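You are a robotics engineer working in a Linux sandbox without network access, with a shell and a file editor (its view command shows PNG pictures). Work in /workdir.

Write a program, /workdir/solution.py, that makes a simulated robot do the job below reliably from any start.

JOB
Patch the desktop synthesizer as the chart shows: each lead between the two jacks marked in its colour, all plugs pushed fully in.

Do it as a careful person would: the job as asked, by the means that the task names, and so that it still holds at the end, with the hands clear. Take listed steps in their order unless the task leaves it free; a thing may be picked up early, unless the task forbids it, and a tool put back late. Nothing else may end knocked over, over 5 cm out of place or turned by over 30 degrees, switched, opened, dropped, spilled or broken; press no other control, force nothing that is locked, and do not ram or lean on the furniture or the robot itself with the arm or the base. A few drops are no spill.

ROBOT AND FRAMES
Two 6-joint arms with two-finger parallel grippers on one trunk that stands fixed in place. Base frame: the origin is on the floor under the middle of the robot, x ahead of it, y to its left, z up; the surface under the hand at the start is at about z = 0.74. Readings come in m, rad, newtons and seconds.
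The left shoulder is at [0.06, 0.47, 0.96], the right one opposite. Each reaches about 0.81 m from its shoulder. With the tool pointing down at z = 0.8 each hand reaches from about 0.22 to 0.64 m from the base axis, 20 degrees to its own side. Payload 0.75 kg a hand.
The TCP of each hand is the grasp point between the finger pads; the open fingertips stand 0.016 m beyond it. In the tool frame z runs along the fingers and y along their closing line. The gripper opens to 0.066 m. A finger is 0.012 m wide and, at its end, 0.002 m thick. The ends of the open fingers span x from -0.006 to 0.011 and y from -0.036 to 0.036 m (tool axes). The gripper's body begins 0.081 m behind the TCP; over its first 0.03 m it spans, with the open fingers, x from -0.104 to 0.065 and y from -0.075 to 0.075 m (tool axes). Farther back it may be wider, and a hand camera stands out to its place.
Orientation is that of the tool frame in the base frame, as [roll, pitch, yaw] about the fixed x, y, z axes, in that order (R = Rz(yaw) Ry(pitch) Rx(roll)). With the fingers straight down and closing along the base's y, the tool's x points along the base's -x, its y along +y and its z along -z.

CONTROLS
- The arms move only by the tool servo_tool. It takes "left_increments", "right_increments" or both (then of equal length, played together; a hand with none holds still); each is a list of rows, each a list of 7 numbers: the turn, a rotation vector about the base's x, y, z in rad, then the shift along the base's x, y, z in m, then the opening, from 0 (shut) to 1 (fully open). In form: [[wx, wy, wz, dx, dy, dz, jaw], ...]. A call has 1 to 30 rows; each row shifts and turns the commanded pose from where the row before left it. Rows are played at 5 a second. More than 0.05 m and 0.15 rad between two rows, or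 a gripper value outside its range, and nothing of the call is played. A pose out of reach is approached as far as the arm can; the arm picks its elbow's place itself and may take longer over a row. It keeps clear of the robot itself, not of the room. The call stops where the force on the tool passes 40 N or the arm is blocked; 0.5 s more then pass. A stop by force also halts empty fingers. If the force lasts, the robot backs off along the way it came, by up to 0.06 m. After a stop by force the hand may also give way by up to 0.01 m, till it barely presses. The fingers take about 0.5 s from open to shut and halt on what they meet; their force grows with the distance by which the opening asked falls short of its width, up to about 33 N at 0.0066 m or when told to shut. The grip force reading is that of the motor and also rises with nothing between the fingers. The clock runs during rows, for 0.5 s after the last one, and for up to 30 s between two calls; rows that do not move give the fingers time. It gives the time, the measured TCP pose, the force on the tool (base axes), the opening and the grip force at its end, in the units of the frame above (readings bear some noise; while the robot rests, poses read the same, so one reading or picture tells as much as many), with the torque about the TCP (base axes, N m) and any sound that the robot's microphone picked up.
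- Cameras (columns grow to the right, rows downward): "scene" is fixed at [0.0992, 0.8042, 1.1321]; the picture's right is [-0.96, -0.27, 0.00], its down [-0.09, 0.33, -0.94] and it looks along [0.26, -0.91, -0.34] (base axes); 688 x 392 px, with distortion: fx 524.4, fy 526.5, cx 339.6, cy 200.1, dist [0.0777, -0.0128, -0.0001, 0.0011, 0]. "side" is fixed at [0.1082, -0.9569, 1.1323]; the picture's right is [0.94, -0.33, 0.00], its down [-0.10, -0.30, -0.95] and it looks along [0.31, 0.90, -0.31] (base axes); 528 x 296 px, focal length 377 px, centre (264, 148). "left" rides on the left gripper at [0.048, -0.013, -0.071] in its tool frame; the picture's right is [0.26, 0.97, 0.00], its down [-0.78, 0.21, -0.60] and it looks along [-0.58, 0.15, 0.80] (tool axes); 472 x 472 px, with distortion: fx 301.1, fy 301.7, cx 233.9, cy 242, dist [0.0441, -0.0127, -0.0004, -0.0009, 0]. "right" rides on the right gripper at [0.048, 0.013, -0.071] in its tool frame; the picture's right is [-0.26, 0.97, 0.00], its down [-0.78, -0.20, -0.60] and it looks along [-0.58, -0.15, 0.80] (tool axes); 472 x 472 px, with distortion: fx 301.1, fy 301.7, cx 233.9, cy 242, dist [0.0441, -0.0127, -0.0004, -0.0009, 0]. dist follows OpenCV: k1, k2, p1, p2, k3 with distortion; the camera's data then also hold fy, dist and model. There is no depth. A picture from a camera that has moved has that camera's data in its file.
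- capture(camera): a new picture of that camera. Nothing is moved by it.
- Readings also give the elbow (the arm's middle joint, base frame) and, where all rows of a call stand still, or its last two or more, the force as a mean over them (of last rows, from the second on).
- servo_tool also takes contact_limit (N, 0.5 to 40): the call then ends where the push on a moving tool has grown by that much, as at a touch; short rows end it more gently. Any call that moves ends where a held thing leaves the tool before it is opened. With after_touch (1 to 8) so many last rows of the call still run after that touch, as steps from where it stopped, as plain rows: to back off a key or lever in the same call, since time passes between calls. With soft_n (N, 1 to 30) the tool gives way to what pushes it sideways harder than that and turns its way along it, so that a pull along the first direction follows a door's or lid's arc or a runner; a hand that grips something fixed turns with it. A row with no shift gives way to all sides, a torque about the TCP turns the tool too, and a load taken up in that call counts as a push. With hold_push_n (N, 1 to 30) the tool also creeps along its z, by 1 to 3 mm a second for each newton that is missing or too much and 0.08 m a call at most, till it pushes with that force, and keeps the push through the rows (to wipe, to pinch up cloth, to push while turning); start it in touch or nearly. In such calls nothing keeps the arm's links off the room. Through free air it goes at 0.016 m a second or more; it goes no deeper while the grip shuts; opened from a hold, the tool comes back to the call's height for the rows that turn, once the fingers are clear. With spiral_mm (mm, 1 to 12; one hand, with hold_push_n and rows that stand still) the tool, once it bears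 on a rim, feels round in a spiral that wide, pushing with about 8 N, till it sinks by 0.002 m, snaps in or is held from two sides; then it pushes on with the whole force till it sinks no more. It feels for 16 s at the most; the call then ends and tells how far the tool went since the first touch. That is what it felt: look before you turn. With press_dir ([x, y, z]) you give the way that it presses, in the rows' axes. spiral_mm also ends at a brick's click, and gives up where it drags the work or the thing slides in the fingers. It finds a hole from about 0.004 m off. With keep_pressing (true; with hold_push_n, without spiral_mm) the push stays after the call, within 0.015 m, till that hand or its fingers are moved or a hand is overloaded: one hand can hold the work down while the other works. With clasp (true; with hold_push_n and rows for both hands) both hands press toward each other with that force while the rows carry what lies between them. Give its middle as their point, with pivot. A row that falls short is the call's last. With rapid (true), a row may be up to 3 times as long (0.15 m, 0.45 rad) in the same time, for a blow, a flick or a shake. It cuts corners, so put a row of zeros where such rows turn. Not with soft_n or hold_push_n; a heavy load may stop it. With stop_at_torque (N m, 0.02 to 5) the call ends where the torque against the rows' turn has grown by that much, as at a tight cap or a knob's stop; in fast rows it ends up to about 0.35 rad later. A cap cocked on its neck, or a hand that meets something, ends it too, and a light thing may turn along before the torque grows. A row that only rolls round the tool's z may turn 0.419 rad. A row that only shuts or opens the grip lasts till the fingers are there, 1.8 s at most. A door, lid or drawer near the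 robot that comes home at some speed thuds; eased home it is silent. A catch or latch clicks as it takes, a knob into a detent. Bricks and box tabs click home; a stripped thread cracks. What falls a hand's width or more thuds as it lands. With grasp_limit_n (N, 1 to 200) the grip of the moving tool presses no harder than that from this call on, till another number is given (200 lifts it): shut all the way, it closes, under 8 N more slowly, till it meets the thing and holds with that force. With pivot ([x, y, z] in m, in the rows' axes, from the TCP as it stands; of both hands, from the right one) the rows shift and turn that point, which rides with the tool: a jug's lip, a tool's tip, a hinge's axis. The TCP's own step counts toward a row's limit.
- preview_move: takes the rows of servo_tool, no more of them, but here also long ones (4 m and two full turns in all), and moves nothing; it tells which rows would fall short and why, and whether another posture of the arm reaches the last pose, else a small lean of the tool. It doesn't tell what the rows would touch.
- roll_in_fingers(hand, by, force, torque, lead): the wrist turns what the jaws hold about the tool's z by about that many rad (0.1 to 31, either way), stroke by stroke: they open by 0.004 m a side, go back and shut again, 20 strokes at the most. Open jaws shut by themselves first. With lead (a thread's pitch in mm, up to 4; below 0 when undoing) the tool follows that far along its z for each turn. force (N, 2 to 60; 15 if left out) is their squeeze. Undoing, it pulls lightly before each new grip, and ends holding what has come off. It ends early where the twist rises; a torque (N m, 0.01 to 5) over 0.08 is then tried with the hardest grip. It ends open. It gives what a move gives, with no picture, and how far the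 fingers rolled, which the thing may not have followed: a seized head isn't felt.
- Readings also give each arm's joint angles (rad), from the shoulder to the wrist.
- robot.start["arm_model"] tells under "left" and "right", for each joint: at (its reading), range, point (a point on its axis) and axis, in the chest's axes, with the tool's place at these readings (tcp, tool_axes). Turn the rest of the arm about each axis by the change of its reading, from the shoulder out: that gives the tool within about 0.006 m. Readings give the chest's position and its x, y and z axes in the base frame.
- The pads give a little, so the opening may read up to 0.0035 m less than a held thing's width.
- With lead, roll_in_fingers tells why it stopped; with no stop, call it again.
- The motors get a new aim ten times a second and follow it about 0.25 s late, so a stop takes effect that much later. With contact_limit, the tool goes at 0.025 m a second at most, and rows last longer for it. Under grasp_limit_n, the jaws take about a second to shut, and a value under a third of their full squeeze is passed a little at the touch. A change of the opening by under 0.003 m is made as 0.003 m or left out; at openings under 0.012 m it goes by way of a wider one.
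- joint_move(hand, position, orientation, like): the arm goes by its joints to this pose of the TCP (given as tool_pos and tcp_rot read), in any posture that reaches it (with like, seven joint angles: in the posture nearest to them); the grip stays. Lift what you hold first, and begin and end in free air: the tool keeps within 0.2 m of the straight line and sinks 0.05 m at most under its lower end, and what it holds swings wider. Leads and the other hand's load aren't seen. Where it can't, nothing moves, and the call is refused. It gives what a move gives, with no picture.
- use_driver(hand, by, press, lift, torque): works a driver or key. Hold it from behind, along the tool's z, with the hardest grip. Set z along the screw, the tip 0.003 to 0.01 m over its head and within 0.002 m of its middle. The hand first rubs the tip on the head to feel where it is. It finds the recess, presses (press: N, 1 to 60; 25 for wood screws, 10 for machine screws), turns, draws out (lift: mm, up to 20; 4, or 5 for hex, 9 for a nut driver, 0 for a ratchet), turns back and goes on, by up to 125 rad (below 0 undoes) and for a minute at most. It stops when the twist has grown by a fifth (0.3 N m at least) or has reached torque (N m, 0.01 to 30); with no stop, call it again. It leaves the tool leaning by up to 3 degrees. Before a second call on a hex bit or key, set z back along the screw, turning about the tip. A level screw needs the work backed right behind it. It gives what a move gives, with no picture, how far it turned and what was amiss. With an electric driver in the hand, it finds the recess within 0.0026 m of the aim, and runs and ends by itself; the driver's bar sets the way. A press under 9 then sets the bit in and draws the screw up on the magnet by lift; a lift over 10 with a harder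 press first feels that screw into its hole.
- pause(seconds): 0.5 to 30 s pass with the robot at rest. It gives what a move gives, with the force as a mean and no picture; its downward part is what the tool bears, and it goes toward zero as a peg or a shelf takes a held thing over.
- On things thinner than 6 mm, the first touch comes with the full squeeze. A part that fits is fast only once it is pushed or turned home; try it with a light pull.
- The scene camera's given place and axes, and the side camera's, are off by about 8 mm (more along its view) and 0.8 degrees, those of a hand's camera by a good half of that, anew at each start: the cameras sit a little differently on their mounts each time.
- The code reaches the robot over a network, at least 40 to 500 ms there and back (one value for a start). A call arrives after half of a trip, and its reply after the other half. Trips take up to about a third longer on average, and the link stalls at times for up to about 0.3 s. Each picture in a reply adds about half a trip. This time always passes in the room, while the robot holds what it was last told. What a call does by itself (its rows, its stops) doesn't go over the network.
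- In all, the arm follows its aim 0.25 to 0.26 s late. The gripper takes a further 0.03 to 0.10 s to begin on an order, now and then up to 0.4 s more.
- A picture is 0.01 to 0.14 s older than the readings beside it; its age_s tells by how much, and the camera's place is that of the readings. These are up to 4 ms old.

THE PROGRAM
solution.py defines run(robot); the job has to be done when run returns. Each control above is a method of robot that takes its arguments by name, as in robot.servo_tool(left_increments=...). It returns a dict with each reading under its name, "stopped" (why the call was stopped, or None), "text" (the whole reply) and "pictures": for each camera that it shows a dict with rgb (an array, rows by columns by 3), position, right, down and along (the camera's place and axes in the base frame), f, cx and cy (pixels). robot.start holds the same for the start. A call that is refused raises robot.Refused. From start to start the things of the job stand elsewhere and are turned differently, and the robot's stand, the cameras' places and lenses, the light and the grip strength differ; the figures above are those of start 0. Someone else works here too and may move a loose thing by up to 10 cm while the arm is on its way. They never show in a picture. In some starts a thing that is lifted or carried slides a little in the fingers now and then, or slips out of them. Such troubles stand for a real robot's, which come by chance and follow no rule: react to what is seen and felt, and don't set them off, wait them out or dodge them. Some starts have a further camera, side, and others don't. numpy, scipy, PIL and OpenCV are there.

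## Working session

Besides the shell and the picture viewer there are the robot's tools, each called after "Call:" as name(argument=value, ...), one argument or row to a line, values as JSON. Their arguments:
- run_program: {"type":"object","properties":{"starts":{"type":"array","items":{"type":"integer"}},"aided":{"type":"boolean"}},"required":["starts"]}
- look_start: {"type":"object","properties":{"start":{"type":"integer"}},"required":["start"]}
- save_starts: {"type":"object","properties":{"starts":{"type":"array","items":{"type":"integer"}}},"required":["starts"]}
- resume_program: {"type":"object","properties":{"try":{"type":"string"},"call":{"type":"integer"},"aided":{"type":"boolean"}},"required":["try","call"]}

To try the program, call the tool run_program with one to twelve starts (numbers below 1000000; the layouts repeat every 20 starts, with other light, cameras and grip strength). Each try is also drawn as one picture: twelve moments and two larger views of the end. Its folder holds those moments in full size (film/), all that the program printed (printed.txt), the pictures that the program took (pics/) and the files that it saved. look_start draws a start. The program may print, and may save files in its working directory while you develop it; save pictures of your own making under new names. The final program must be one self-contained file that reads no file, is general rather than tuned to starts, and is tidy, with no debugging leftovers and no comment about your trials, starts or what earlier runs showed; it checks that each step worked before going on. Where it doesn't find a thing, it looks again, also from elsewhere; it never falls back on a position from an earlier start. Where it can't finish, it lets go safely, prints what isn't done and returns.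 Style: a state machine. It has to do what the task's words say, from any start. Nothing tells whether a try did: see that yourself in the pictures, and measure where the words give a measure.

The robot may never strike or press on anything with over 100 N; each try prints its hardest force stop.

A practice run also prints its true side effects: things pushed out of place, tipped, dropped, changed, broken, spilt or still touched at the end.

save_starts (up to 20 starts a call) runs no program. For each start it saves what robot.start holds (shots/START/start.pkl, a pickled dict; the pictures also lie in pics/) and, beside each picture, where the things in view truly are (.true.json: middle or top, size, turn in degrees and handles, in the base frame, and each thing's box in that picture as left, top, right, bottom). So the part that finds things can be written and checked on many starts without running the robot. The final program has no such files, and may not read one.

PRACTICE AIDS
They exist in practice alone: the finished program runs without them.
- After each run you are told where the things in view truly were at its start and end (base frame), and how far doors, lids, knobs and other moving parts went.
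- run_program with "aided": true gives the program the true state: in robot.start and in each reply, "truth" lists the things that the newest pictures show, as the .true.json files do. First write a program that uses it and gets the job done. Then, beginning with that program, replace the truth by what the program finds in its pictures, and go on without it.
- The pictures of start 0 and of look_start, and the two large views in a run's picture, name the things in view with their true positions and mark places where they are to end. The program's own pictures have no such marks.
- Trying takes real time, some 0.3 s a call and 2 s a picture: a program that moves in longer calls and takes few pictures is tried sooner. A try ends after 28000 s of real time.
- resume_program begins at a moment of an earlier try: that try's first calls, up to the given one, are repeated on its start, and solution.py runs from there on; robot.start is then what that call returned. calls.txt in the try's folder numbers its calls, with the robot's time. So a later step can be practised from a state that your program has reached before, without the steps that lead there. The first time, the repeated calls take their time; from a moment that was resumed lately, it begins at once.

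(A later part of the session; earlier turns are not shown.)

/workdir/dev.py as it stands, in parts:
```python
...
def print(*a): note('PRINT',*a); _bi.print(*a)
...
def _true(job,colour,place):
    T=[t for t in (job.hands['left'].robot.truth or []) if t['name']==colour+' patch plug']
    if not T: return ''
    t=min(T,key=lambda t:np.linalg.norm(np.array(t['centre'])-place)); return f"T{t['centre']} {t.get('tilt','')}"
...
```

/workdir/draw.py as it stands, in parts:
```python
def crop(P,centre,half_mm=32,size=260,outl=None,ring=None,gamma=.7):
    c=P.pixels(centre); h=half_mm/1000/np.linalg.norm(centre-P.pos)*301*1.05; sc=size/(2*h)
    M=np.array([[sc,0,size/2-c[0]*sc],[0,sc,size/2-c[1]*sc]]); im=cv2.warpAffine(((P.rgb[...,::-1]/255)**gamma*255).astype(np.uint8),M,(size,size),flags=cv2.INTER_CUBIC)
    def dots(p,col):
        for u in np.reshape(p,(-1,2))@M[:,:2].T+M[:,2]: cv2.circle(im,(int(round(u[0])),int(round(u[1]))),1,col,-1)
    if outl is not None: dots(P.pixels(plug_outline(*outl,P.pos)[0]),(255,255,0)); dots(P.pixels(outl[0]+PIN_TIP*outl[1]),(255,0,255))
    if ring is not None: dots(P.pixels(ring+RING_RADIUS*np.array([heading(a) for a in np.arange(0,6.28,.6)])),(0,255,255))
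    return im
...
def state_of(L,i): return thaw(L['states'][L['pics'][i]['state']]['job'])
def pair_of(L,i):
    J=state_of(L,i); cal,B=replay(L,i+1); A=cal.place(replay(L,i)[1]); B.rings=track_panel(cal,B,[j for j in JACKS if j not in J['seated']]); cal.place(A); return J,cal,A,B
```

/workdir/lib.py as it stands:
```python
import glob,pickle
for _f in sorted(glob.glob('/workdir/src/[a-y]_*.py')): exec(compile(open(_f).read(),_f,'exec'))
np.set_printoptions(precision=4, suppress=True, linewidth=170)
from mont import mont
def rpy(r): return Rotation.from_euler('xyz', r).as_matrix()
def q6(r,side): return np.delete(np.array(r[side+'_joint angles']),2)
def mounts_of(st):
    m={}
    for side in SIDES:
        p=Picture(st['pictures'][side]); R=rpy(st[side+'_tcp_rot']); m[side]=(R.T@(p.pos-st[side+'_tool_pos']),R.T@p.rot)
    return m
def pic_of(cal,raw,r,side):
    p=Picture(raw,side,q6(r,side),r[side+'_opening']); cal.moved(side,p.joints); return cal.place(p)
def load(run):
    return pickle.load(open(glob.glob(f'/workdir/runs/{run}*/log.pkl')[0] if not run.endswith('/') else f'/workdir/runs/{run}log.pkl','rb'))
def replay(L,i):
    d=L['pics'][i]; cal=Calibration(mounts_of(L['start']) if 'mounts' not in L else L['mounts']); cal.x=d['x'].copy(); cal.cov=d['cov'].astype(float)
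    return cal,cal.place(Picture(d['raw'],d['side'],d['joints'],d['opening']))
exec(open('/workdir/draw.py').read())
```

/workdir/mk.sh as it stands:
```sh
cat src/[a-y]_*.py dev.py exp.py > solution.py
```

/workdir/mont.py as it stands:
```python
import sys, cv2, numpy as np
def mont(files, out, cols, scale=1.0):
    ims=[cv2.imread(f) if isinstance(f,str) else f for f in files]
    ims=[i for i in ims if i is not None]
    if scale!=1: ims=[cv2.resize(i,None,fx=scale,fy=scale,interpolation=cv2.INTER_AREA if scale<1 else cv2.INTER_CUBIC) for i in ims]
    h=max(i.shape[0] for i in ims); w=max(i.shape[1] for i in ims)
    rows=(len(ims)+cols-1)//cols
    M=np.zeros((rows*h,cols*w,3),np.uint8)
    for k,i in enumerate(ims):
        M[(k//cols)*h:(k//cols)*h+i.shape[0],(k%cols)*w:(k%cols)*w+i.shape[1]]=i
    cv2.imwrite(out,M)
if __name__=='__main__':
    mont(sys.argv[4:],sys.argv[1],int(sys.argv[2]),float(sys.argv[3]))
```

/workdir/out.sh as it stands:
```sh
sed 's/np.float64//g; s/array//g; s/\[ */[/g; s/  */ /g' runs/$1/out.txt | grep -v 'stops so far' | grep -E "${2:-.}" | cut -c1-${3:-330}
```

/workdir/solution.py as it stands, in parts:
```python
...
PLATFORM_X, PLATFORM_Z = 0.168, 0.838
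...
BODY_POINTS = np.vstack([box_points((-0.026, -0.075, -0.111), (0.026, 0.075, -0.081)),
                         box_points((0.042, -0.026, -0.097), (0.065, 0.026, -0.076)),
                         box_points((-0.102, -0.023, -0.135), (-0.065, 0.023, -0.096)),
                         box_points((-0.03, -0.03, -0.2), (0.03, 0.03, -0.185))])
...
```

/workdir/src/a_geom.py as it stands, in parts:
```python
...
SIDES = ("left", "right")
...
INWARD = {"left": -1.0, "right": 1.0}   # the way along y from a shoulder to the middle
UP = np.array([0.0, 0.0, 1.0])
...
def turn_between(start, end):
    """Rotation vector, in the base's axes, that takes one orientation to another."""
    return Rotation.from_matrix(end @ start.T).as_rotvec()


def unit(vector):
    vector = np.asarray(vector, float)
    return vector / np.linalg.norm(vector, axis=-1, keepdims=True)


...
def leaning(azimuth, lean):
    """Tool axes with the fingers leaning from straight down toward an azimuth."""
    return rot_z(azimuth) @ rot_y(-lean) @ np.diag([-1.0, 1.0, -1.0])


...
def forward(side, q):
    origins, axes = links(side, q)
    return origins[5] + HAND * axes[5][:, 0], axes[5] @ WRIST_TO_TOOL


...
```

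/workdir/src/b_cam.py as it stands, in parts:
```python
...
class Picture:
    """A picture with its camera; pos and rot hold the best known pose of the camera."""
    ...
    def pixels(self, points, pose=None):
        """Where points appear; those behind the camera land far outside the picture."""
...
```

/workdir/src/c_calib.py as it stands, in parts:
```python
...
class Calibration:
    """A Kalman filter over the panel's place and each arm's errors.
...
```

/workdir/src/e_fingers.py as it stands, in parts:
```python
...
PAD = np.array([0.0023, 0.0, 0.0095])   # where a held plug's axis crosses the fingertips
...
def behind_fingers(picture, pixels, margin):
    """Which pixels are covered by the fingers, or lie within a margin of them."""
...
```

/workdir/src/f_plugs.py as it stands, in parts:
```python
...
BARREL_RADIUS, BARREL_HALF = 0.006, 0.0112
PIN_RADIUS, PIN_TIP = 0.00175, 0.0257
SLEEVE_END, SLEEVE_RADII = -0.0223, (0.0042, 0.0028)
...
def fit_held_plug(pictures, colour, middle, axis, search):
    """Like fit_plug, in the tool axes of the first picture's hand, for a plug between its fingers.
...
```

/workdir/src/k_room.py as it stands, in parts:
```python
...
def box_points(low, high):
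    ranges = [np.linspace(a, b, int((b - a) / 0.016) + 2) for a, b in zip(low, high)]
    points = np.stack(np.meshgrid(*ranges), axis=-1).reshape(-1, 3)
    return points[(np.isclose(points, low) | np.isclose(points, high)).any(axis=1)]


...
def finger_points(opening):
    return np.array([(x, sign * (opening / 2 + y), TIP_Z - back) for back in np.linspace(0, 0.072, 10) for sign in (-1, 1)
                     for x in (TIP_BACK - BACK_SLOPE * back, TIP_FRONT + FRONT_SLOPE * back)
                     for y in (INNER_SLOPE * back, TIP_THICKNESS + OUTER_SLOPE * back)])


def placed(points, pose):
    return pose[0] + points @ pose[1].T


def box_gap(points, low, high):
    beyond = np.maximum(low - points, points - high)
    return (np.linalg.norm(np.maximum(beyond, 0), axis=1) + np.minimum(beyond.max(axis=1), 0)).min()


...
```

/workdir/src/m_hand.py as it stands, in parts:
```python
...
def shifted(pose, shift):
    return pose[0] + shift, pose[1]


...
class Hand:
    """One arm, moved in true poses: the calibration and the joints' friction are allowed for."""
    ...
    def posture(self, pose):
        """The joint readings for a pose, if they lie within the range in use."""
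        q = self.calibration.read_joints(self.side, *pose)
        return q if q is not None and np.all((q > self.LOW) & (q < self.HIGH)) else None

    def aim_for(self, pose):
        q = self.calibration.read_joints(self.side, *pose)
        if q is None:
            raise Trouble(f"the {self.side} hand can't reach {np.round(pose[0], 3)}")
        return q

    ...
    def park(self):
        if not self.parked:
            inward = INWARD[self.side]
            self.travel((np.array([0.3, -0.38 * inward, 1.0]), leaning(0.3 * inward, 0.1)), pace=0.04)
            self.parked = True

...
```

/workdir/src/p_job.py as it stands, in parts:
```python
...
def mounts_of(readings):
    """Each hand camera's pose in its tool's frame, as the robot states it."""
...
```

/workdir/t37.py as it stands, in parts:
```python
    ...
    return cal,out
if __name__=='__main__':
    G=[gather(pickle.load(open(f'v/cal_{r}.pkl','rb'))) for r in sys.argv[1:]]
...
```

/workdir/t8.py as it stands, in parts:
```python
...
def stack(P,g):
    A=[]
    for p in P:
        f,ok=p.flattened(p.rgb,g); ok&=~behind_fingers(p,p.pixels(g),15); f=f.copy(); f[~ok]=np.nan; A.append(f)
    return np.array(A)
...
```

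```bash
cd /workdir; cat > t42.py <<'E'
from lib import *
import sys,time
def edge_field(p,eps=0.02):
    log=np.log(cv2.GaussianBlur(p.rgb,(0,0),0.8)+15)
    g=cv2.Sobel(log,-1,1,0,scale=1/8)+1j*cv2.Sobel(log,-1,0,1,scale=1/8)
    return (g*g).sum(axis=2)/(cv2.GaussianBlur((np.abs(g)**2).sum(axis=2),(0,0),1.5)+eps**2)
LV=np.concatenate([np.linspace(-0.0095,0.0095,12),np.linspace(-0.021,-0.013,5),np.linspace(0.014,0.023,6)])
RD=np.where(LV>BARREL_HALF,PIN_RADIUS,np.where(LV>-BARREL_HALF,BARREL_RADIUS,np.interp(LV,(SLEEVE_END,-BARREL_HALF),SLEEVE_RADII[::-1])))
def outline(m,a,eye):
    m,a=m[...,None,:],a[...,None,:]
    h=((eye-m)*a).sum(-1,keepdims=True); t=unit(eye-m-h*a); s=np.cross(a,t)
    rim=np.linspace(0.5,1.15,4); rim=np.concatenate([rim,np.pi-rim])[:,None]
    P=[m+LV[:,None]*a+sg*RD[:,None]*s for sg in (1,-1)]; R=[np.broadcast_to(a,P[0].shape)]*2
    for lv in (BARREL_HALF,-BARREL_HALF):
        tt=t*np.where((h-lv)*lv<0,1,-1)
        P.append(m+lv*a+BARREL_RADIUS*(np.cos(rim)*s+np.sin(rim)*tt)); R.append(np.cos(rim)*tt-np.sin(rim)*s)
    return np.concatenate(P,-2),np.concatenate(R,-2)
def finger_mask(P,A):
    mask=np.zeros(P.grey.shape,np.uint8)
    if P is A:
        yy,xx=np.mgrid[:472,:472]; return behind_fingers(P,np.stack([xx,yy],-1),2)
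    pts=finger_points(A.opening); side=np.sign(((P.pos-A.tool_pos)@A.tool_rot)[1]); pts=pts[pts[:,1]*side>0]
    hull=cv2.convexHull(P.pixels(placed(pts,(A.tool_pos,A.tool_rot))).astype(np.int32)); cv2.fillConvexPoly(mask,hull,1); return cv2.dilate(mask,np.ones((3,3)))>0
def score(P,F,m,a):
    pts,run=outline(m,a,P.pos); px=P.pixels(pts); d=P.pixels(pts+1e-4*run)-px; n=d[...,1]-1j*d[...,0]; n/=np.abs(n)
    f=map_coordinates(F,[px[...,1],px[...,0]],order=1)
    return (f*np.conj(n*n)).real
def hyp(v):
    ang,ah,asd,y=v.T; a=np.stack([np.sin(ang),0*ang,np.cos(ang)],-1); b=np.stack([np.cos(ang),0*ang,-np.sin(ang)],-1)
    return PAD+ah[:,None]*a+asd[:,None]*b+y[:,None]*[0,1,0],a
def search(A,B):
    pics=[A,B]; F=[edge_field(P)*~finger_mask(P,A) for P in pics]
    def total(v):
        m,a=hyp(v); m=placed(m,(A.tool_pos,A.tool_rot)); a=a@A.tool_rot.T
        S=[score(P,f,m,a).sum(-1) for P,f in zip(pics,F)]
        return sum(S)-0.5*(((v-[0.85,.005,0,0])/[.25,.005,.002,.0005])**2).sum(-1),S
    v=np.array(list(itertools.product(np.arange(.45,1.25,.05),np.arange(-.002,.014,.0006),np.arange(-.004,.0041,.0008),[0.])))
    s=total(v)[0]; top=v[np.argsort(-s)[:12]]; step=np.array([.05,.0006,.0008,.0005]); nb=np.array(list(itertools.product((-1,0,1),repeat=4)))
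    for k in (0.7,0.5,.3,.2):
        t=top[:,None]+k*step*nb; s=total(t.reshape(-1,4))[0].reshape(len(top),-1); top=t[np.arange(len(top)),s.argmax(1)]
    s,S=total(top); k=s.argmax(); return top[k],s[k],(S[0][k],S[1][k])
if __name__=='__main__':
  L=load(sys.argv[1]); ims=[]
  for i,d in enumerate(L['pics'][:-1]):
    J=state_of(L,i)
    if d['tag'] not in('line_up','enter') or d['side']!=J['grip'].side or J['held'].colour!=sys.argv[2]: continue
    J,cal,A,B=pair_of(L,i); t=time.time(); v,s,S=search(A,B); m,a=hyp(v[None]); m,a=A.tool_pos+A.tool_rot@m[0],A.tool_rot@a[0]
    T=[t for t in L['pics'][i+1]['truth'] if t['name']==sys.argv[2]+' patch plug' and np.linalg.norm(np.array(t['centre'])-m)<.02]
    print(i,f'{np.degrees(v[0]):.1f}',(v[1:]*1000).round(1),np.round(S),'tilt',round(np.degrees(np.arccos(-a[2])),1),(T[0].get('tilt'),((T[0]['centre']-(m+.0017*a))*1000).round(1)) if T else '')
    for P in (A,B):
        im=crop(P,m+0.005*a,30,158,None,None,.8); c=P.pixels(m+.005*a); h=30/1000/np.linalg.norm(m+.005*a-P.pos)*301*1.05
        for u in (P.pixels(outline(m,a,P.pos)[0])-c)*158/2/h+79: im[int(round(u[1]))%158,int(round(u[0]))%158]=(0,255,255)
        cv2.putText(im,str(i),(2,12),0,.4,(255,0,255),1); ims.append(im)
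  mont(ims[:56],'v/a.png',8,1)
E
time python3 t42.py r017_start11/ white | sed 's/np.float64//; s/array//; s/  */ /g'
```

```text
140 51.6 [ 5.8 -2.4 0. ] [41. 28.] tilt 1.7 (2, ([ 3.2, 1.7, -0.5]))
142 55.6 [ 5.8 -3.5 -0.2] [48. 20.] tilt 5.5 (2, ([ 1.9, 2. , -0.7]))
144 53.6 [ 6.1 -3.6 -0.1] [49. 29.] tilt 3.7 (2, ([ 1.9, 2. , -0.1]))
146 49.8 [ 6. -2.8 -0.1] [38. 36.] tilt 0.5 (1, ([ 2. , 1.6, -0.8]))
148 50.1 [ 6. -2.9 -0. ] [37. 39.] tilt 3.4 (3, ([ 2.7, 2. , -0.8]))
150 52.1 [ 5.8 -3.1 0. ] [40. 12.] tilt 1.5 (3, ([ 2.3, 1.3, -1. ]))
152 55.9 [ 5.5 -1.6 0.1] [44. 4.] tilt 2.4 (3, ([ 4.1, 1.8, -1.2]))
158 58.7 [2. 0. 0.] [39. 28.] tilt 8.7 (7, ([ 3. , 1. , -0.4]))
160 57.9 [2. 0.1 0. ] [38. 24.] tilt 7.8 (7, ([ 3. , 1.5, -1.1]))
162 56.7 [1.9 0.3 0.1] [39. 16.] tilt 6.7 (7, ([ 3.4, 0.9, -0.7]))
164 57.3 [ 1.9 -0.1 0. ] [39. 42.] tilt 7.3 (8, ([ 2.2, 1.2, -1.2]))
166 47.8 [ 1.9 0.8 -0.2] [39. 16.] tilt 2.1 (8, ([ 2.6, 1.7, -0.9]))
168 59.9 [ 2. -0.2 -0. ] [36. 14.] tilt 7.6 (5, ([ 3. , 1.8, -1. ]))
170 55.9 [ 1.8 -0.5 -0.5] [31. 18.] tilt 8.8 (10, ([ 2.1, 1.9, -0.5]))
172 61.6 [2.1 1. 0.1] [31. 9.] tilt 13.7 (10, ([ 3.7, 1.2, -0.6]))
174 56.7 [2.2 1.9 0. ] [39. 17.] tilt 18.6 (19, ([ 4.8, 1.4, -1.7]))
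176 55.9 [1.9 1.8 0.1] [37. 13.] tilt 23.3 (25, ([ 3.7, 1.4, -1.3]))
181 63.3 [0.6 0.2 0. ] [40. 39.] tilt 13.3 (13, ([ 4.6, 1.7, -0.7]))
183 61.3 [0.4 0.6 0.2] [38. 23.] tilt 11.4 (13, ([ 4.2, 2. , -1.5]))
185 61.0 [0.3 0.5 0. ] [41. 31.] tilt 11.2 (13, ([ 4.3, 2. , -1.2]))
187 61.9 [0.4 0.6 0.2] [43. 33.] tilt 8.3 (9, ([ 4.6, 2. , -0.6]))
189 63.0 [0.5 0.2 0. ] [46. 33.] tilt 9.4 (9, ([ 4.7, 1.6, -0.8]))
191 62.7 [ 0.5 -0. 0. ] [42. 18.] tilt 9.0 (9, ([ 4. , 1.3, -0.9]))
197 49.3 [ 3.7 -3.1 0. ] [49. 13.] tilt 0.6 (1, ([ 4.8, 1.7, -0.6]))
199 49.6 [ 3.8 -3.5 0. ] [53. 30.] tilt 0.5 (1, ([ 4.7, 2. , -0.1]))
201 48.7 [ 3.6 -2.6 0.1] [50. 18.] tilt 1.0 (1, ([ 4.5, 1.2, -1. ]))
203 51.0 [ 3.4 -3.4 -0.1] [46. 18.] tilt 13.6 (14, ([ 4.9, 1.9, -1. ]))
205 62.7 [ 3.2 -1.2 0. ] [31. 13.] tilt 10.7 (23, ([8. , 1.7, 0.8]))
real	0m8.920s
user	0m8.427s
sys	0m0.631s
```

View /workdir/v/a.png

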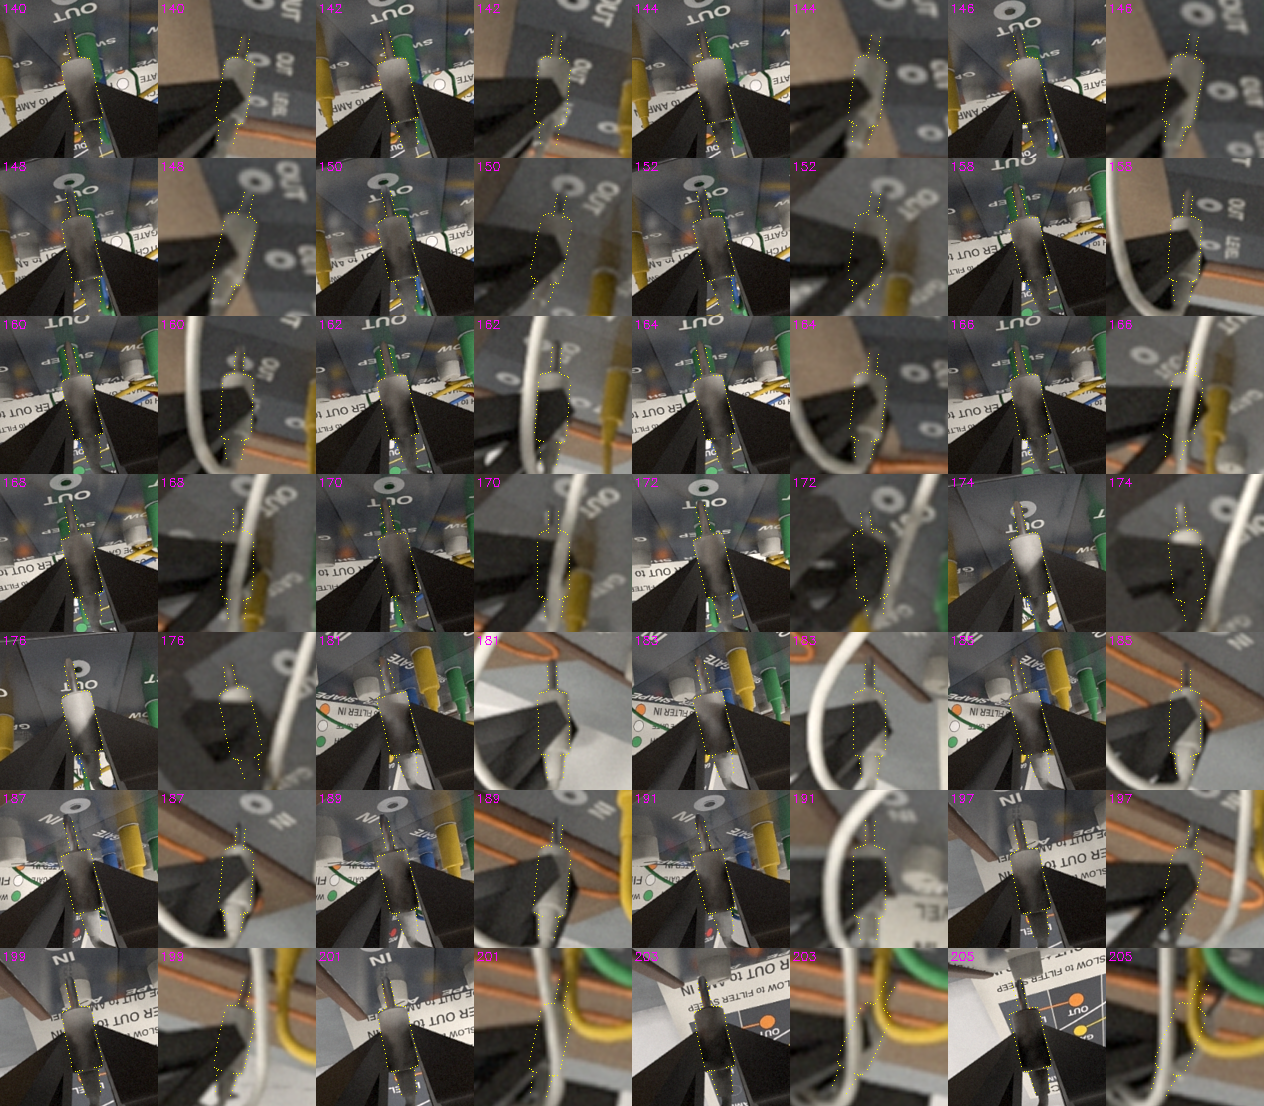

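```bash
cd /workdir; cat > t43.py <<'E'
from t42 import *
rows=[]
for run in ('r017_start2/','r017_start11/'):
  L=load(run); prep=[]
  for i,d in enumerate(L['pics'][:-1]):
    J=state_of(L,i)
    if d['tag'] not in('line_up','enter') or d['side']!=J['grip'].side: continue
    J,cal,A,B=pair_of(L,i); c=J['held'].colour
    T=[t for t in L['pics'][i+1]['truth'] if t['name']==c+' patch plug' and np.linalg.norm(np.array(t['centre'])-A.tool_pos)<.03]
    if not T: continue
    grasp=sum(s['name']=='carry' for s in L['states'][:d['state']])
    v,s,S=search(A,B); m,a=hyp(v[None]); m,a=m[0],a[0]
    m2,a2,n=fit_held_plug([A,B],c,m,a,False)
    f=lambda m,a:(np.degrees(np.arccos(-(A.tool_rot@a)[2]))-T[0]['tilt'],*((m+PIN_TIP*a)*1000),np.degrees(np.arctan2(a[0],a[2])))
    rows.append((run,grasp,c,S[0],S[1],f(m,a),f(m2,a2),T[0]['tilt']))
pickle.dump(rows,open('v/rows.pkl','wb'))
for k,g in itertools.groupby(rows,key=lambda r:r[:3]):
    g=list(g); a=np.array([r[5] for r in g]); b=np.array([r[6] for r in g]); S=np.array([r[3:5] for r in g])
    print(k[1:],len(g),'S',S.min(0).round(),S.mean(0).round(),'new tilt err',a[:,0].mean().round(1),np.abs(a[:,0]).max().round(1),'sd',a[:,[1,3,4]].std(0).round(1),'| old',b[:,0].mean().round(1),np.abs(b[:,0]).max().round(1),b[:,[1,3,4]].std(0).round(1),'diff',(a-b)[:,1:].mean(0).round(1))
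E
time python3 t43.py | sed 's/np.float64//; s/array//; s/  */ /g'
```

```text
(1, 'red') 10 S [38. 28.] [44. 30.] new tilt err 1.4 3.1 sd [0.6 0.9 1.8] | old -0.0 1.0 [0.2 0.3 0.6] diff [-0.3 -0. 0.6 -1.4]
(2, 'red') 4 S [37. 30.] [39. 33.] new tilt err 0.0 0.5 sd [0.1 0.1 0.3] | old -1.5 2.4 [0.1 0.2 0.3] diff [-0.5 0.1 0.4 -2.2]
(5, 'green') 3 S [37. 32.] [39. 34.] new tilt err 0.1 1.1 sd [0.6 0.7 1.4] | old -0.6 1.5 [0.2 0.3 0.5] diff [ 0.5 0. -0.3 0.8]
(6, 'green') 7 S [28. 18.] [34. 24.] new tilt err 0.3 1.5 sd [0.6 0.8 1.4] | old -0.2 0.5 [0.1 0.1 0.2] diff [ 0.2 0.3 -0. -0. ]
(7, 'white') 1 S [43. 48.] [43. 48.] new tilt err 0.5 0.5 sd [0. 0. 0.] | old 1.1 1.1 [0. 0. 0.] diff [-0.2 -0.9 1. -1.7]
(8, 'white') 3 S [41. 50.] [42. 55.] new tilt err 0.1 0.3 sd [0.1 0.2 0.4] | old -0.0 0.3 [0. 0.2 0.2] diff [ 0.2 -0. 0.1 0.2]
(9, 'yellow') 30 S [37. 3.] [43. 20.] new tilt err 1.2 8.0 sd [1.3 3.6 6.4] | old 0.0 2.6 [0.6 3.2 4.7] diff [-0.7 0.7 0.5 -2.3]
(10, 'yellow') 6 S [43. 18.] [47. 20.] new tilt err 2.0 3.8 sd [0.5 0.7 1.1] | old -0.3 0.9 [0.1 0.3 0.4] diff [-0.8 -0.1 1.2 -3.2]
(11, 'yellow') 15 S [30. 21.] [36. 28.] new tilt err -0.4 1.4 sd [0.4 0.5 1. ] | old -0.1 0.9 [0.2 0.3 0.5] diff [ 0.3 -0.2 0.4 0. ]
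(12, 'white') 12 S [25. 12.] [29. 37.] new tilt err 0.6 5.8 sd [0.7 0.8 1.9] | old 0.3 8.3 [2. 2.7 3.9] diff [ 0.5 0.3 -0.2 0.6]
(13, 'white') 4 S [35. 42.] [37. 45.] new tilt err -0.4 1.0 sd [0.2 0.1 0.3] | old 1.2 4.1 [0.4 0.7 0.9] diff [ 0.5 0.5 -0.6 -0.3]
(1, 'red') 6 S [41. 30.] [43. 32.] new tilt err 0.4 1.6 sd [0.4 0.7 1.3] | old -0.4 0.8 [0.1 0.3 0.5] diff [ 0.4 -0.2 -0.4 0.3]
(2, 'red') 6 S [29. 33.] [33. 38.] new tilt err -0.8 1.5 sd [0.3 0.2 0.3] | old -1.2 2.3 [0.2 0.2 0.8] diff [-0.4 0.1 0.5 -1.7]
(3, 'yellow') 5 S [38. 24.] [45. 25.] new tilt err 0.4 2.9 sd [0.5 0.6 1.6] | old 0.4 2.7 [0.2 0.5 1.1] diff [-0.1 -0.3 0.5 -1.1]
(4, 'yellow') 3 S [36. 34.] [40. 35.] new tilt err 0.1 0.6 sd [0.2 0. 0.1] | old 0.2 0.9 [0.2 0.1 0.3] diff [ 0.7 -0. -0. 0. ]
(6, 'green') 4 S [42. 26.] [45. 32.] new tilt err -0.0 0.4 sd [0.1 0.1 0.2] | old -0.2 0.9 [0.2 0.1 0.2] diff [-0.1 0.2 0.6 -0.8]
(7, 'green') 3 S [43. 13.] [45. 23.] new tilt err 1.4 2.5 sd [0.3 0.2 1.7] | old 0.2 0.4 [0.4 0.5 1.2] diff [ 0.4 -0. 0. 2.2]
(9, 'white') 7 S [37. 4.] [43. 24.] new tilt err 0.4 3.5 sd [0.8 1.2 2.2] | old 5.0 14.0 [1.9 2. 4.7] diff [-1.3 0. 0.8 -4.9]
(10, 'white') 10 S [31. 9.] [37. 20.] new tilt err -0.1 5.9 sd [1. 1.4 3.5] | old 6.6 21.2 [ 2.7 6. 10.3] diff [-0.5 0.8 0.4 -5.9]
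(11, 'white') 6 S [38. 18.] [41. 29.] new tilt err -0.6 1.8 sd [0.2 0.2 0.9] | old 0.7 14.6 [1. 2. 6.4] diff [ 0. 0.6 0.3 -1.3]
(12, 'white') 5 S [31. 13.] [46. 18.] new tilt err -2.7 12.3 sd [1.9 2.9 5.3] | old -2.2 21.8 [3.7 8.9 9.1] diff [ -3.1 -0.4 2.3 -10.5]
real	0m52.845s
user	0m49.799s
sys	0m3.289s
```

```bash
cd /workdir; cat > t44.py <<'E'
# cache picture pairs
from lib import *
out=[]
for run in ('r017_start2/','r017_start11/'):
  L=load(run)
  for i,d in enumerate(L['pics'][:-1]):
    J=state_of(L,i)
    if d['tag'] not in('line_up','enter') or d['side']!=J['grip'].side: continue
    J,cal,A,B=pair_of(L,i); c=J['held'].colour
    T=[t for t in L['pics'][i+1]['truth'] if t['name']==c+' patch plug' and np.linalg.norm(np.array(t['centre'])-A.tool_pos)<.03]
    grasp=sum(s['name']=='carry' for s in L['states'][:d['state']])
    if grasp==9 and run=='r017_start2/' and i<135: continue
    pack=lambda P,k:(L['pics'][k]['raw'],{a:b for a,b in P.__dict__.items() if a not in('rgb','grey','smooth')})
    out.append((run[9:-1],grasp,c,i,T[0] if T else None,pack(A,i),pack(B,i+1)))
pickle.dump(out,open('v/pairs.pkl','wb'))
E
python3 t44.py; cat > t45.py <<'E'
from t42 import *
def unpack(p):
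    P=Picture(p[0]); P.__dict__.update(p[1]); return P
def climb(total,v,n=4):
    rng=np.random.default_rng(0); s=total(v)
    for k in range(7):
        el=v[np.argsort(-s)[:25]]
        new=rng.multivariate_normal(el[0],np.cov(el.T)+np.diag((np.array([.02,.0003,.0003,.0003])*.6**k)**2),200)
        v=np.vstack([el,new]); s=total(v)
    return v[s.argmax()]
GRID=np.array(list(itertools.product(np.arange(.45,1.25,.06),np.arange(-.002,.014,.0008),np.arange(-.004,.0041,.001),[0.])))
def field(P,c,mode):
    if mode=='log': return edge_field(P)
    im=cv2.GaussianBlur(P.rgb,(0,0),0.8)
    if mode=='lin': ch,eps=im,1.5
    if mode=='sqrt': ch,eps=np.sqrt(im+10),.09
    if mode=='chroma':
        lg=np.log(im+15); ch,eps=lg-0.65*lg.mean(axis=2,keepdims=True),0.01
    g=cv2.Sobel(ch,-1,1,0,scale=1/8)+1j*cv2.Sobel(ch,-1,0,1,scale=1/8)
    return (g*g).sum(axis=2)/(cv2.GaussianBlur((np.abs(g)**2).sum(axis=2),(0,0),1.5)+eps**2)
def solve(A,B,c,mode):
    pics=[A,B]; F=[field(P,c,mode)*~finger_mask(P,A) for P in pics]
    def total(v):
        m,a=hyp(v); m=placed(m,(A.tool_pos,A.tool_rot)); a=a@A.tool_rot.T
        return sum(score(P,f,m,a).sum(-1) for P,f in zip(pics,F))-0.5*(((v-[0.85,.005,0,0])/[.25,.005,.002,.0005])**2).sum(-1)
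    return climb(total,GRID)
def report(fn,name):
    res={}
    for run,grasp,c,i,T,a,b in pickle.load(open('v/pairs.pkl','rb')):
        A,B=unpack(a),unpack(b); m,a=fn(A,B,c)
        res.setdefault((run,grasp,c),[]).append((np.degrees(np.arccos(-(A.tool_rot@a)[2]))-T['tilt'] if T else np.nan,*((m+PIN_TIP*a)*1000),np.degrees(np.arctan2(a[0],a[2]))))
    for w in (False,True):
        G=[np.array(v) for k,v in res.items() if (k[2]=='white')==w]; e=np.abs(np.concatenate([g[:,0] for g in G])); d=np.concatenate([np.diff(g[:,1:],axis=0) for g in G if len(g)>1]); t=np.linalg.norm(d[:,:3],axis=1)/1.41
        print(name,'white' if w else 'colour','tilt err',np.nanpercentile(e,[50,80,95]).round(1),'tip noise',np.percentile(t,[50,80,95]).round(2),'angle noise',np.percentile(np.abs(d[:,3])/1.41,[50,80,95]).round(1),flush=True)
    return res
def direct(mode):
    def fn(A,B,c): m,a=hyp(solve(A,B,c,mode)[None]); return m[0],a[0]
    return fn
if __name__=='__main__':
  for mode in sys.argv[1:]:
    if mode=='old':
        def fn(A,B,c): return fit_held_plug([A,B],c,*direct('log')(A,B,c),False)[:2]
        report(fn,mode)
    else: report(direct(mode),mode)
E
export OMP_NUM_THREADS=1; (python3 t45.py log lin old & python3 t45.py sqrt chroma; wait) | sed 's/  */ /g'
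```

```text
log colour tilt err [0.8 2.1 4.2] tip noise [0.47 1.13 2.46] angle noise [0.7 1.8 3.7]
log white tilt err [0.5 1.7 5.1] tip noise [0.36 0.95 2.94] angle noise [0.6 2.9 6.7]
sqrt colour tilt err [0.7 1.9 4.5] tip noise [0.42 1.09 1.73] angle noise [0.5 1.7 2.7]
sqrt white tilt err [0.5 2. 5.5] tip noise [0.38 0.94 2.67] angle noise [0.6 1.7 5.5]
lin colour tilt err [0.5 1.3 4.2] tip noise [0.35 0.82 1.35] angle noise [0.5 1.1 2.5]
lin white tilt err [0.5 1.6 3.9] tip noise [0.37 0.9 2.68] angle noise [0.5 1.7 3.7]
chroma colour tilt err [0.9 1.9 4.1] tip noise [0.42 0.97 1.5 ] angle noise [0.7 1.6 2.4]
chroma white tilt err [0.7 1.6 4.9] tip noise [0.37 0.88 2.7 ] angle noise [0.6 1.9 6.8]
old colour tilt err [0.5 1.1 2.3] tip noise [0.32 0.64 1.42] angle noise [0.4 0.8 1.7]
old white tilt err [ 2.6 7.9 17.6] tip noise [2.47 4.21 6.28] angle noise [1.6 4.9 9.3]
```

```bash
cd /workdir; cat > t46.py <<'E'
from t45 import *
import t42
offs=np.arange(-1.5,1.51,.1)*1e-3; acc={}
LV0,RD0=t42.LV.copy(),t42.RD.copy()
for run,grasp,c,i,T,a,b in pickle.load(open('v/pairs.pkl','rb'))[::2]:
    A,B=unpack(a),unpack(b); m,a=direct('lin')(A,B,c); m,a=placed(m,(A.tool_pos,A.tool_rot)),A.tool_rot@a
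    for n,P in zip('AB',(A,B)):
        F=field(P,c,'lin')*~finger_mask(P,A); prof=[]
        for o in offs:
            t42.RD=RD0+o; s=score(P,F,m,a); t42.RD=RD0; s2=score(P,F,m+o*a,a); prof.append(np.concatenate([(s[:23]+s[23:46])/2,[s2[46:54].mean(),s2[54:].mean()]]))
        acc.setdefault(n+('w' if c=='white' else 'c'),[]).append(prof)
print((LV0*1000).round(0))
for k,v in acc.items():
    p=np.mean(v,axis=0); print(k,'off',(offs[p.argmax(0)]*1000).round(1)); print('   h',p.max(0).round(1))
E
python3 t46.py | sed 's/  */ /g'
```

```text
[-10. -8. -6. -4. -3. -1. 1. 3. 4. 6. 8. 10. -21. -19. -17. -15. -13. 14. 16. 18. 19. 21. 23.]
Ac off [-0.6 -0.6 -1.5 -1.5 -1.5 -1.5 -1.5 -0.1 -0.1 -0.1 -0.1 -0.1 -0.1 -0.2 -0.2 -0.3 -0.3 -0.1 -0.1 -0.1 -0.2 -0.2 -0.1 0. -0.1]
 h [0.3 0.2 0.1 0.2 0.2 0.2 0.1 0.1 0.6 0.8 0.9 1.1 1.2 1.2 1.2 1.2 1.1 0.5 1.2 1.2 1.1 1.1 0.8 1.2 0.6]
Bc off [ 0. 0.1 0. 0. 0. -0.3 -0.3 -0.3 -0.2 -0.3 -0.2 -0.3 0. 0. -0.1 -0.1 -0.9 -0.1 0. 0.2 -1.5 0.1 0. -0.1 -0.3]
 h [ 0.7 0.7 0.5 0.4 0.3 0.2 0.3 0.3 0.4 0.5 0.6 0.8 0.9 0.9 0.7 0.5 0.2 -0.5 0.1 0.5 0.4 0.4 0.3 0.9 0.3]
Aw off [-1.5 -1.5 -1.5 -1.5 -1.5 -1.5 -1.5 1.5 0.1 0. -0.1 0. -0.1 -0.1 -0.1 -0.1 -0.2 -0.1 0. -0.1 0. -0.1 -0.1 0. -0.2]
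 h [0.4 0.2 0.2 0.3 0.2 0.2 0.1 0. 0.2 0.9 1.1 1.1 0.9 0.9 1. 1. 1. 0. 0.8 1. 0.9 1.1 0.8 1. 0.8]
Bw off [ 0. 0.2 0. 0.2 0. 0.2 0. 0.1 -0.1 0. 0. 0. 0. 0. 0. -0.1 -0.7 0.1 0. -0.3 -0.2 -0.2 -0.4 0.1 0. ]
 h [ 0.6 0.5 0.5 0.5 0.4 0.3 0.3 0.3 0.2 0.3 0.6 0.8 1. 1. 1.1 0.9 0.3 -0.4 0.2 0.7 0.8 0.8 0.7 0.8 0.1]
```

```bash
cd /workdir; cat > exp.py <<'E'

def run(robot):
    rng=np.random.default_rng(0); R=dict(robot.start); cal=Calibration(mounts_of(R)); out=[]
    H={s:Hand(robot,s,cal,R) for s in SIDES}
    for h in H.values(): h.park()
    while len(out)<420:
        h=H[SIDES[len(out)%2]]; lean=rng.choice([-.72,-.72,-.35,0,.35,.6,.75,.9,1.05]); az=rng.uniform(-3.14,3.14)
        pos=np.array([rng.uniform(.17,.38),-INWARD[h.side]*rng.uniform(-.2,.45),.805 if lean>.7 else .765]); pose=(pos,leaning(az,lean))
        if h.posture(pose) is None or h.posture(shifted(pose,.12*UP)) is None: continue
        gap=box_gap(placed(np.vstack([BODY_POINTS,finger_points(.03)]),pose),np.full(3,-1.0),np.array([PLATFORM_X,1.0,PLATFORM_Z]))
        if not -0.015<gap<0.04: continue
        qs=np.linspace(h.joints,h.aim_for(shifted(pose,.12*UP)),7); P=[forward(h.side,q) for q in qs]+[pose]
        rows=[[*turn_between(a[1],b[1]).tolist(),*(b[0]-a[0]).tolist(),.45] for a,b in zip(P,P[1:])]
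        try: t=robot.preview_move(**{h.side+'_increments':rows})['text']
        except robot.Refused as e: t='REFUSED '+str(e)
        out.append((h.side,pose,lean,az,gap,t))
    _pk.dump(out,open('prev.pkl','wb'))
E
sh mk.sh
```

```text
(no output)
```

Call:
run_program(
  starts=[2],
  aided=true,
)

```text
start 2: the program ran to its end; ended at 159 s after 422 calls; force stops 0; side effects: none; picture: runs/018_start2/film.png
truly, at the start (base frame, m): green patch lead middle [0.47, 0.312, 0.751]; green patch plug middle [0.34, 0.331, 0.755], turned -91.0 degrees; green patch plug middle [0.339, 0.296, 0.755], turned -91.0 degrees; red patch lead middle [0.469, 0.242, 0.751]; red patch plug middle [0.339, 0.261, 0.755], turned -91.0 degrees; red patch plug middle [0.338, 0.226, 0.755], turned -91.0 degrees; white patch lead middle [0.469, 0.172, 0.751]; white patch plug middle [0.338, 0.191, 0.755], turned -91.0 degrees; white patch plug middle [0.338, 0.156, 0.755], turned -91.0 degrees; yellow patch lead middle [0.464, -0.248, 0.751]; yellow patch plug middle [0.333, -0.229, 0.755], turned -91.0 degrees; yellow patch plug middle [0.333, -0.264, 0.755], turned -91.0 degrees; orange patch lead middle [0.463, -0.318, 0.751]; orange patch plug middle [0.332, -0.299, 0.755], turned -91.0 degrees; orange patch plug middle [0.332, -0.334, 0.755], turned -91.0 degrees; blue patch lead middle [0.462, -0.388, 0.751]
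truly, at the end (base frame, m): green patch lead middle [0.47, 0.312, 0.751]; green patch plug middle [0.34, 0.331, 0.755], turned -91.0 degrees; green patch plug middle [0.339, 0.296, 0.755], turned -91.0 degrees; red patch lead middle [0.469, 0.242, 0.751]; red patch plug middle [0.339, 0.261, 0.755], turned -91.0 degrees; red patch plug middle [0.338, 0.226, 0.755], turned -91.0 degrees; white patch lead middle [0.469, 0.172, 0.751]; white patch plug middle [0.338, 0.191, 0.755], turned -91.0 degrees; white patch plug middle [0.338, 0.156, 0.755], turned -91.0 degrees; yellow patch lead middle [0.464, -0.248, 0.751]; yellow patch plug middle [0.333, -0.229, 0.755], turned -91.0 degrees; yellow patch plug middle [0.333, -0.264, 0.755], turned -91.0 degrees; orange patch lead middle [0.463, -0.318, 0.751]; orange patch plug middle [0.332, -0.299, 0.755], turned -91.0 degrees; orange patch plug middle [0.332, -0.334, 0.755], turned -91.0 degrees; blue patch lead middle [0.462, -0.388, 0.751]
```

```bash
cd /workdir; echo > exp.py; python3 - <<'E'
from lib import *
import re
O=pickle.load(open('runs/018_start2/prev.pkl','rb'))
print(Counter(re.sub(r'[\d.]+','#',o[5])[:230] for o in O).most_common(6))
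bad=np.array(["body" in o[5] for o in O]); gap=np.array([o[4] for o in O])
for lo in np.arange(-.015,.04,.005):
    m=(gap>=lo)&(gap<lo+.005); print(round(lo*1000),m.sum(),bad[m].sum(),end=' | ')
print()
for o in sorted([o for o in O if 'body' in o[5]],key=lambda o:-o[4])[:14]: print(o[0],o[1][0].round(3),o[2],round(o[3],2),round(o[4]*1000),re.findall(r'row \d+: the arm would meet[^)]*',o[5])[-1:])
E
```

```text
[('every row is in reach', 237), ("right hand would fall short: row # (row #: the arm would meet the robot's body; short by # m and # rad; no clear posture reaches the last pose from here)", 40), ("left hand would fall short: row # (row #: the arm would meet the robot's body; short by # m and # rad; no clear posture reaches the last pose from here)", 33), ("left hand would fall short: row # (row #: the arm would meet the robot's body; short by # m and # rad; no clear posture reaches the last pose from here; it does with the tool turned by [-#, #, #] rad about the base axes)", 23), ("right hand would fall short: row # (row #: the arm would meet the robot's body; short by # m and # rad; no clear posture reaches the last pose from here; it does with the tool turned by [-#, #, #] rad about the base axes)", 23), ("left hand would fall short: row # (row #: the arm would meet the robot's body; short by # m and # rad; no clear posture reaches the last pose from here; it does with the tool turned by [-#, #, -#] rad about the base axes)", 18)]
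-15 26 26 | -10 57 54 | -5 41 35 | 0 35 28 | 5 48 30 | 10 28 8 | 15 33 2 | 20 41 0 | 25 41 0 | 30 37 0 | 35 33 0 | 
right [ 0.206 -0.301  0.765] -0.72 -0.3 18 ["row 7: the arm would meet the robot's body; short by 0.024 m and 0.0 rad; another posture of the arm reaches the last pose"]
left [ 0.206 -0.128  0.805] 0.75 -2.32 16 ["row 7: the arm would meet the robot's body; short by 0.045 m and 0.0 rad; no clear posture reaches the last pose from here"]
left [0.213 0.197 0.765] -0.35 0.58 14 ["row 7: the arm would meet the robot's body; short by 0.029 m and 0.0 rad; no clear posture reaches the last pose from here; it does with the tool turned by [-0.14, 0.227, 0.0] rad about the base axes"]
left [0.227 0.055 0.765] -0.35 -0.81 14 ["row 7: the arm would meet the robot's body; short by 0.015 m and 0.0 rad; another posture of the arm reaches the last pose"]
right [ 0.204 -0.172  0.765] -0.72 0.66 13 ["row 7: the arm would meet the robot's body; short by 0.081 m and 0.0 rad; no clear posture reaches the last pose from here"]
right [ 0.217 -0.118  0.765] 0.35 2.45 13 ["row 7: the arm would meet the robot's body; short by 0.032 m and 0.0 rad; no clear posture reaches the last pose from here; it does with the tool turned by [-0.192, 0.157, 0.087] rad about the base axes"]
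right [ 0.221 -0.118  0.805] 0.9 1.96 13 ["row 7: the arm would meet the robot's body; short by 0.004 m and 0.0 rad; no clear posture reaches the last pose from here; it does with the tool turned by [-0.209, 0.035, 0.14] rad about the base axes"]
right [ 0.204 -0.081  0.805] 0.9 2.14 12 ["row 7: the arm would meet the robot's body; short by 0.045 m and 0.0 rad; no clear posture reaches the last pose from here"]
left [0.199 0.069 0.765] -0.72 -0.25 11 ["row 7: the arm would meet the robot's body; short by 0.076 m and 0.0 rad; another posture of the arm reaches the last pose"]
right [0.222 0.082 0.765] 0.35 2.28 11 ["row 7: the arm would meet the robot's body; short by 0.034 m and 0.0 rad; no clear posture reaches the last pose from here; it does with the tool turned by [0.035, 0.244, 0.07] rad about the base axes"]
left [0.199 0.26  0.765] 0.35 2.81 10 ["row 7: the arm would meet the robot's body; short by 0.045 m and 0.0 rad; no clear posture reaches the last pose from here; it does with the tool turned by [-0.227, 0.087, 0.087] rad about the base axes"]
right [ 0.218 -0.136  0.765] 0.35 2.33 10 ["row 7: the arm would meet the robot's body; short by 0.045 m and 0.0 rad; no clear posture reaches the last pose from here; it does with the tool turned by [-0.175, 0.175, 0.087] rad about the base axes"]
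right [0.21  0.102 0.765] 0.6 2.31 9 ["row 7: the arm would meet the robot's body; short by 0.079 m and 0.0 rad; no clear posture reaches the last pose from here"]
left [0.187 0.066 0.765] 0.35 3.07 9 ["row 7: the arm would meet the robot's body; short by 0.081 m and 0.0 rad; no clear posture reaches the last pose from here; it does with the tool turned by [-0.244, 0.017, 0.087] rad about the base axes"]
```

```bash
cd /workdir; python3 - <<'E'
from lib import *
O=pickle.load(open('runs/018_start2/prev.pkl','rb'))
bad=np.array(["body" in o[5] for o in O])
parts=[box_points((-0.026, -0.075, -0.111), (0.026, 0.075, -0.081)),box_points((0.042, -0.026, -0.097), (0.065, 0.026, -0.076)),box_points((-0.102, -0.023, -0.135), (-0.065, 0.023, -0.096)),box_points((-0.03, -0.03, -0.2), (0.03, 0.03, -0.185)),finger_points(.03)]
g=np.array([[box_gap(placed(p,o[1]),np.full(3,-1.0),np.array([PLATFORM_X,1.0,PLATFORM_Z])) for p in parts] for o in O])*1000
for k in range(5):
    m=g.argmin(1)==k
    if m.any(): print(k,m.sum(),'bad max',np.sort(g[m&bad,k])[-6:].round(),'good min',np.sort(g[m&~bad,k])[:8].round())
m=(g.argmin(1)==2)
for l in (-.72,-.35,0,.35,.6,.75,.9,1.05):
    n=m&np.array([o[2]==l for o in O]); print(l,np.sort(g[n&bad,2])[-4:].round(),np.sort(g[n&~bad,2])[:4].round())
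E
```

```text
0 202 bad max [10. 11. 13. 13. 14. 14.] good min [-5. -3. -1. -0. -0. -0.  8.  8.]
1 60 bad max [-4. -2. -1.  2.  3.  4.] good min [-8. -6. -1.  0.  1.  2.  3.  3.]
2 52 bad max [-4.  1.  3.  3.  5.  5.] good min [ 6.  6.  7.  9. 10. 11. 13. 14.]
3 7 bad max [] good min [33. 33. 33. 33. 33. 36. 40.]
4 99 bad max [10. 11. 12. 13. 16. 18.] good min [14. 16. 17. 17. 19. 19. 19. 20.]
-0.72 [-4. -4.  3.  3.] [ 6.  7.  9. 15.]
-0.35 [-4.  1.  5.  5.] [ 6. 10. 11. 13.]
0 [] [23. 23. 23. 23.]
0.35 [] []
0.6 [] []
0.75 [] []
0.9 [] []
1.05 [] []
```

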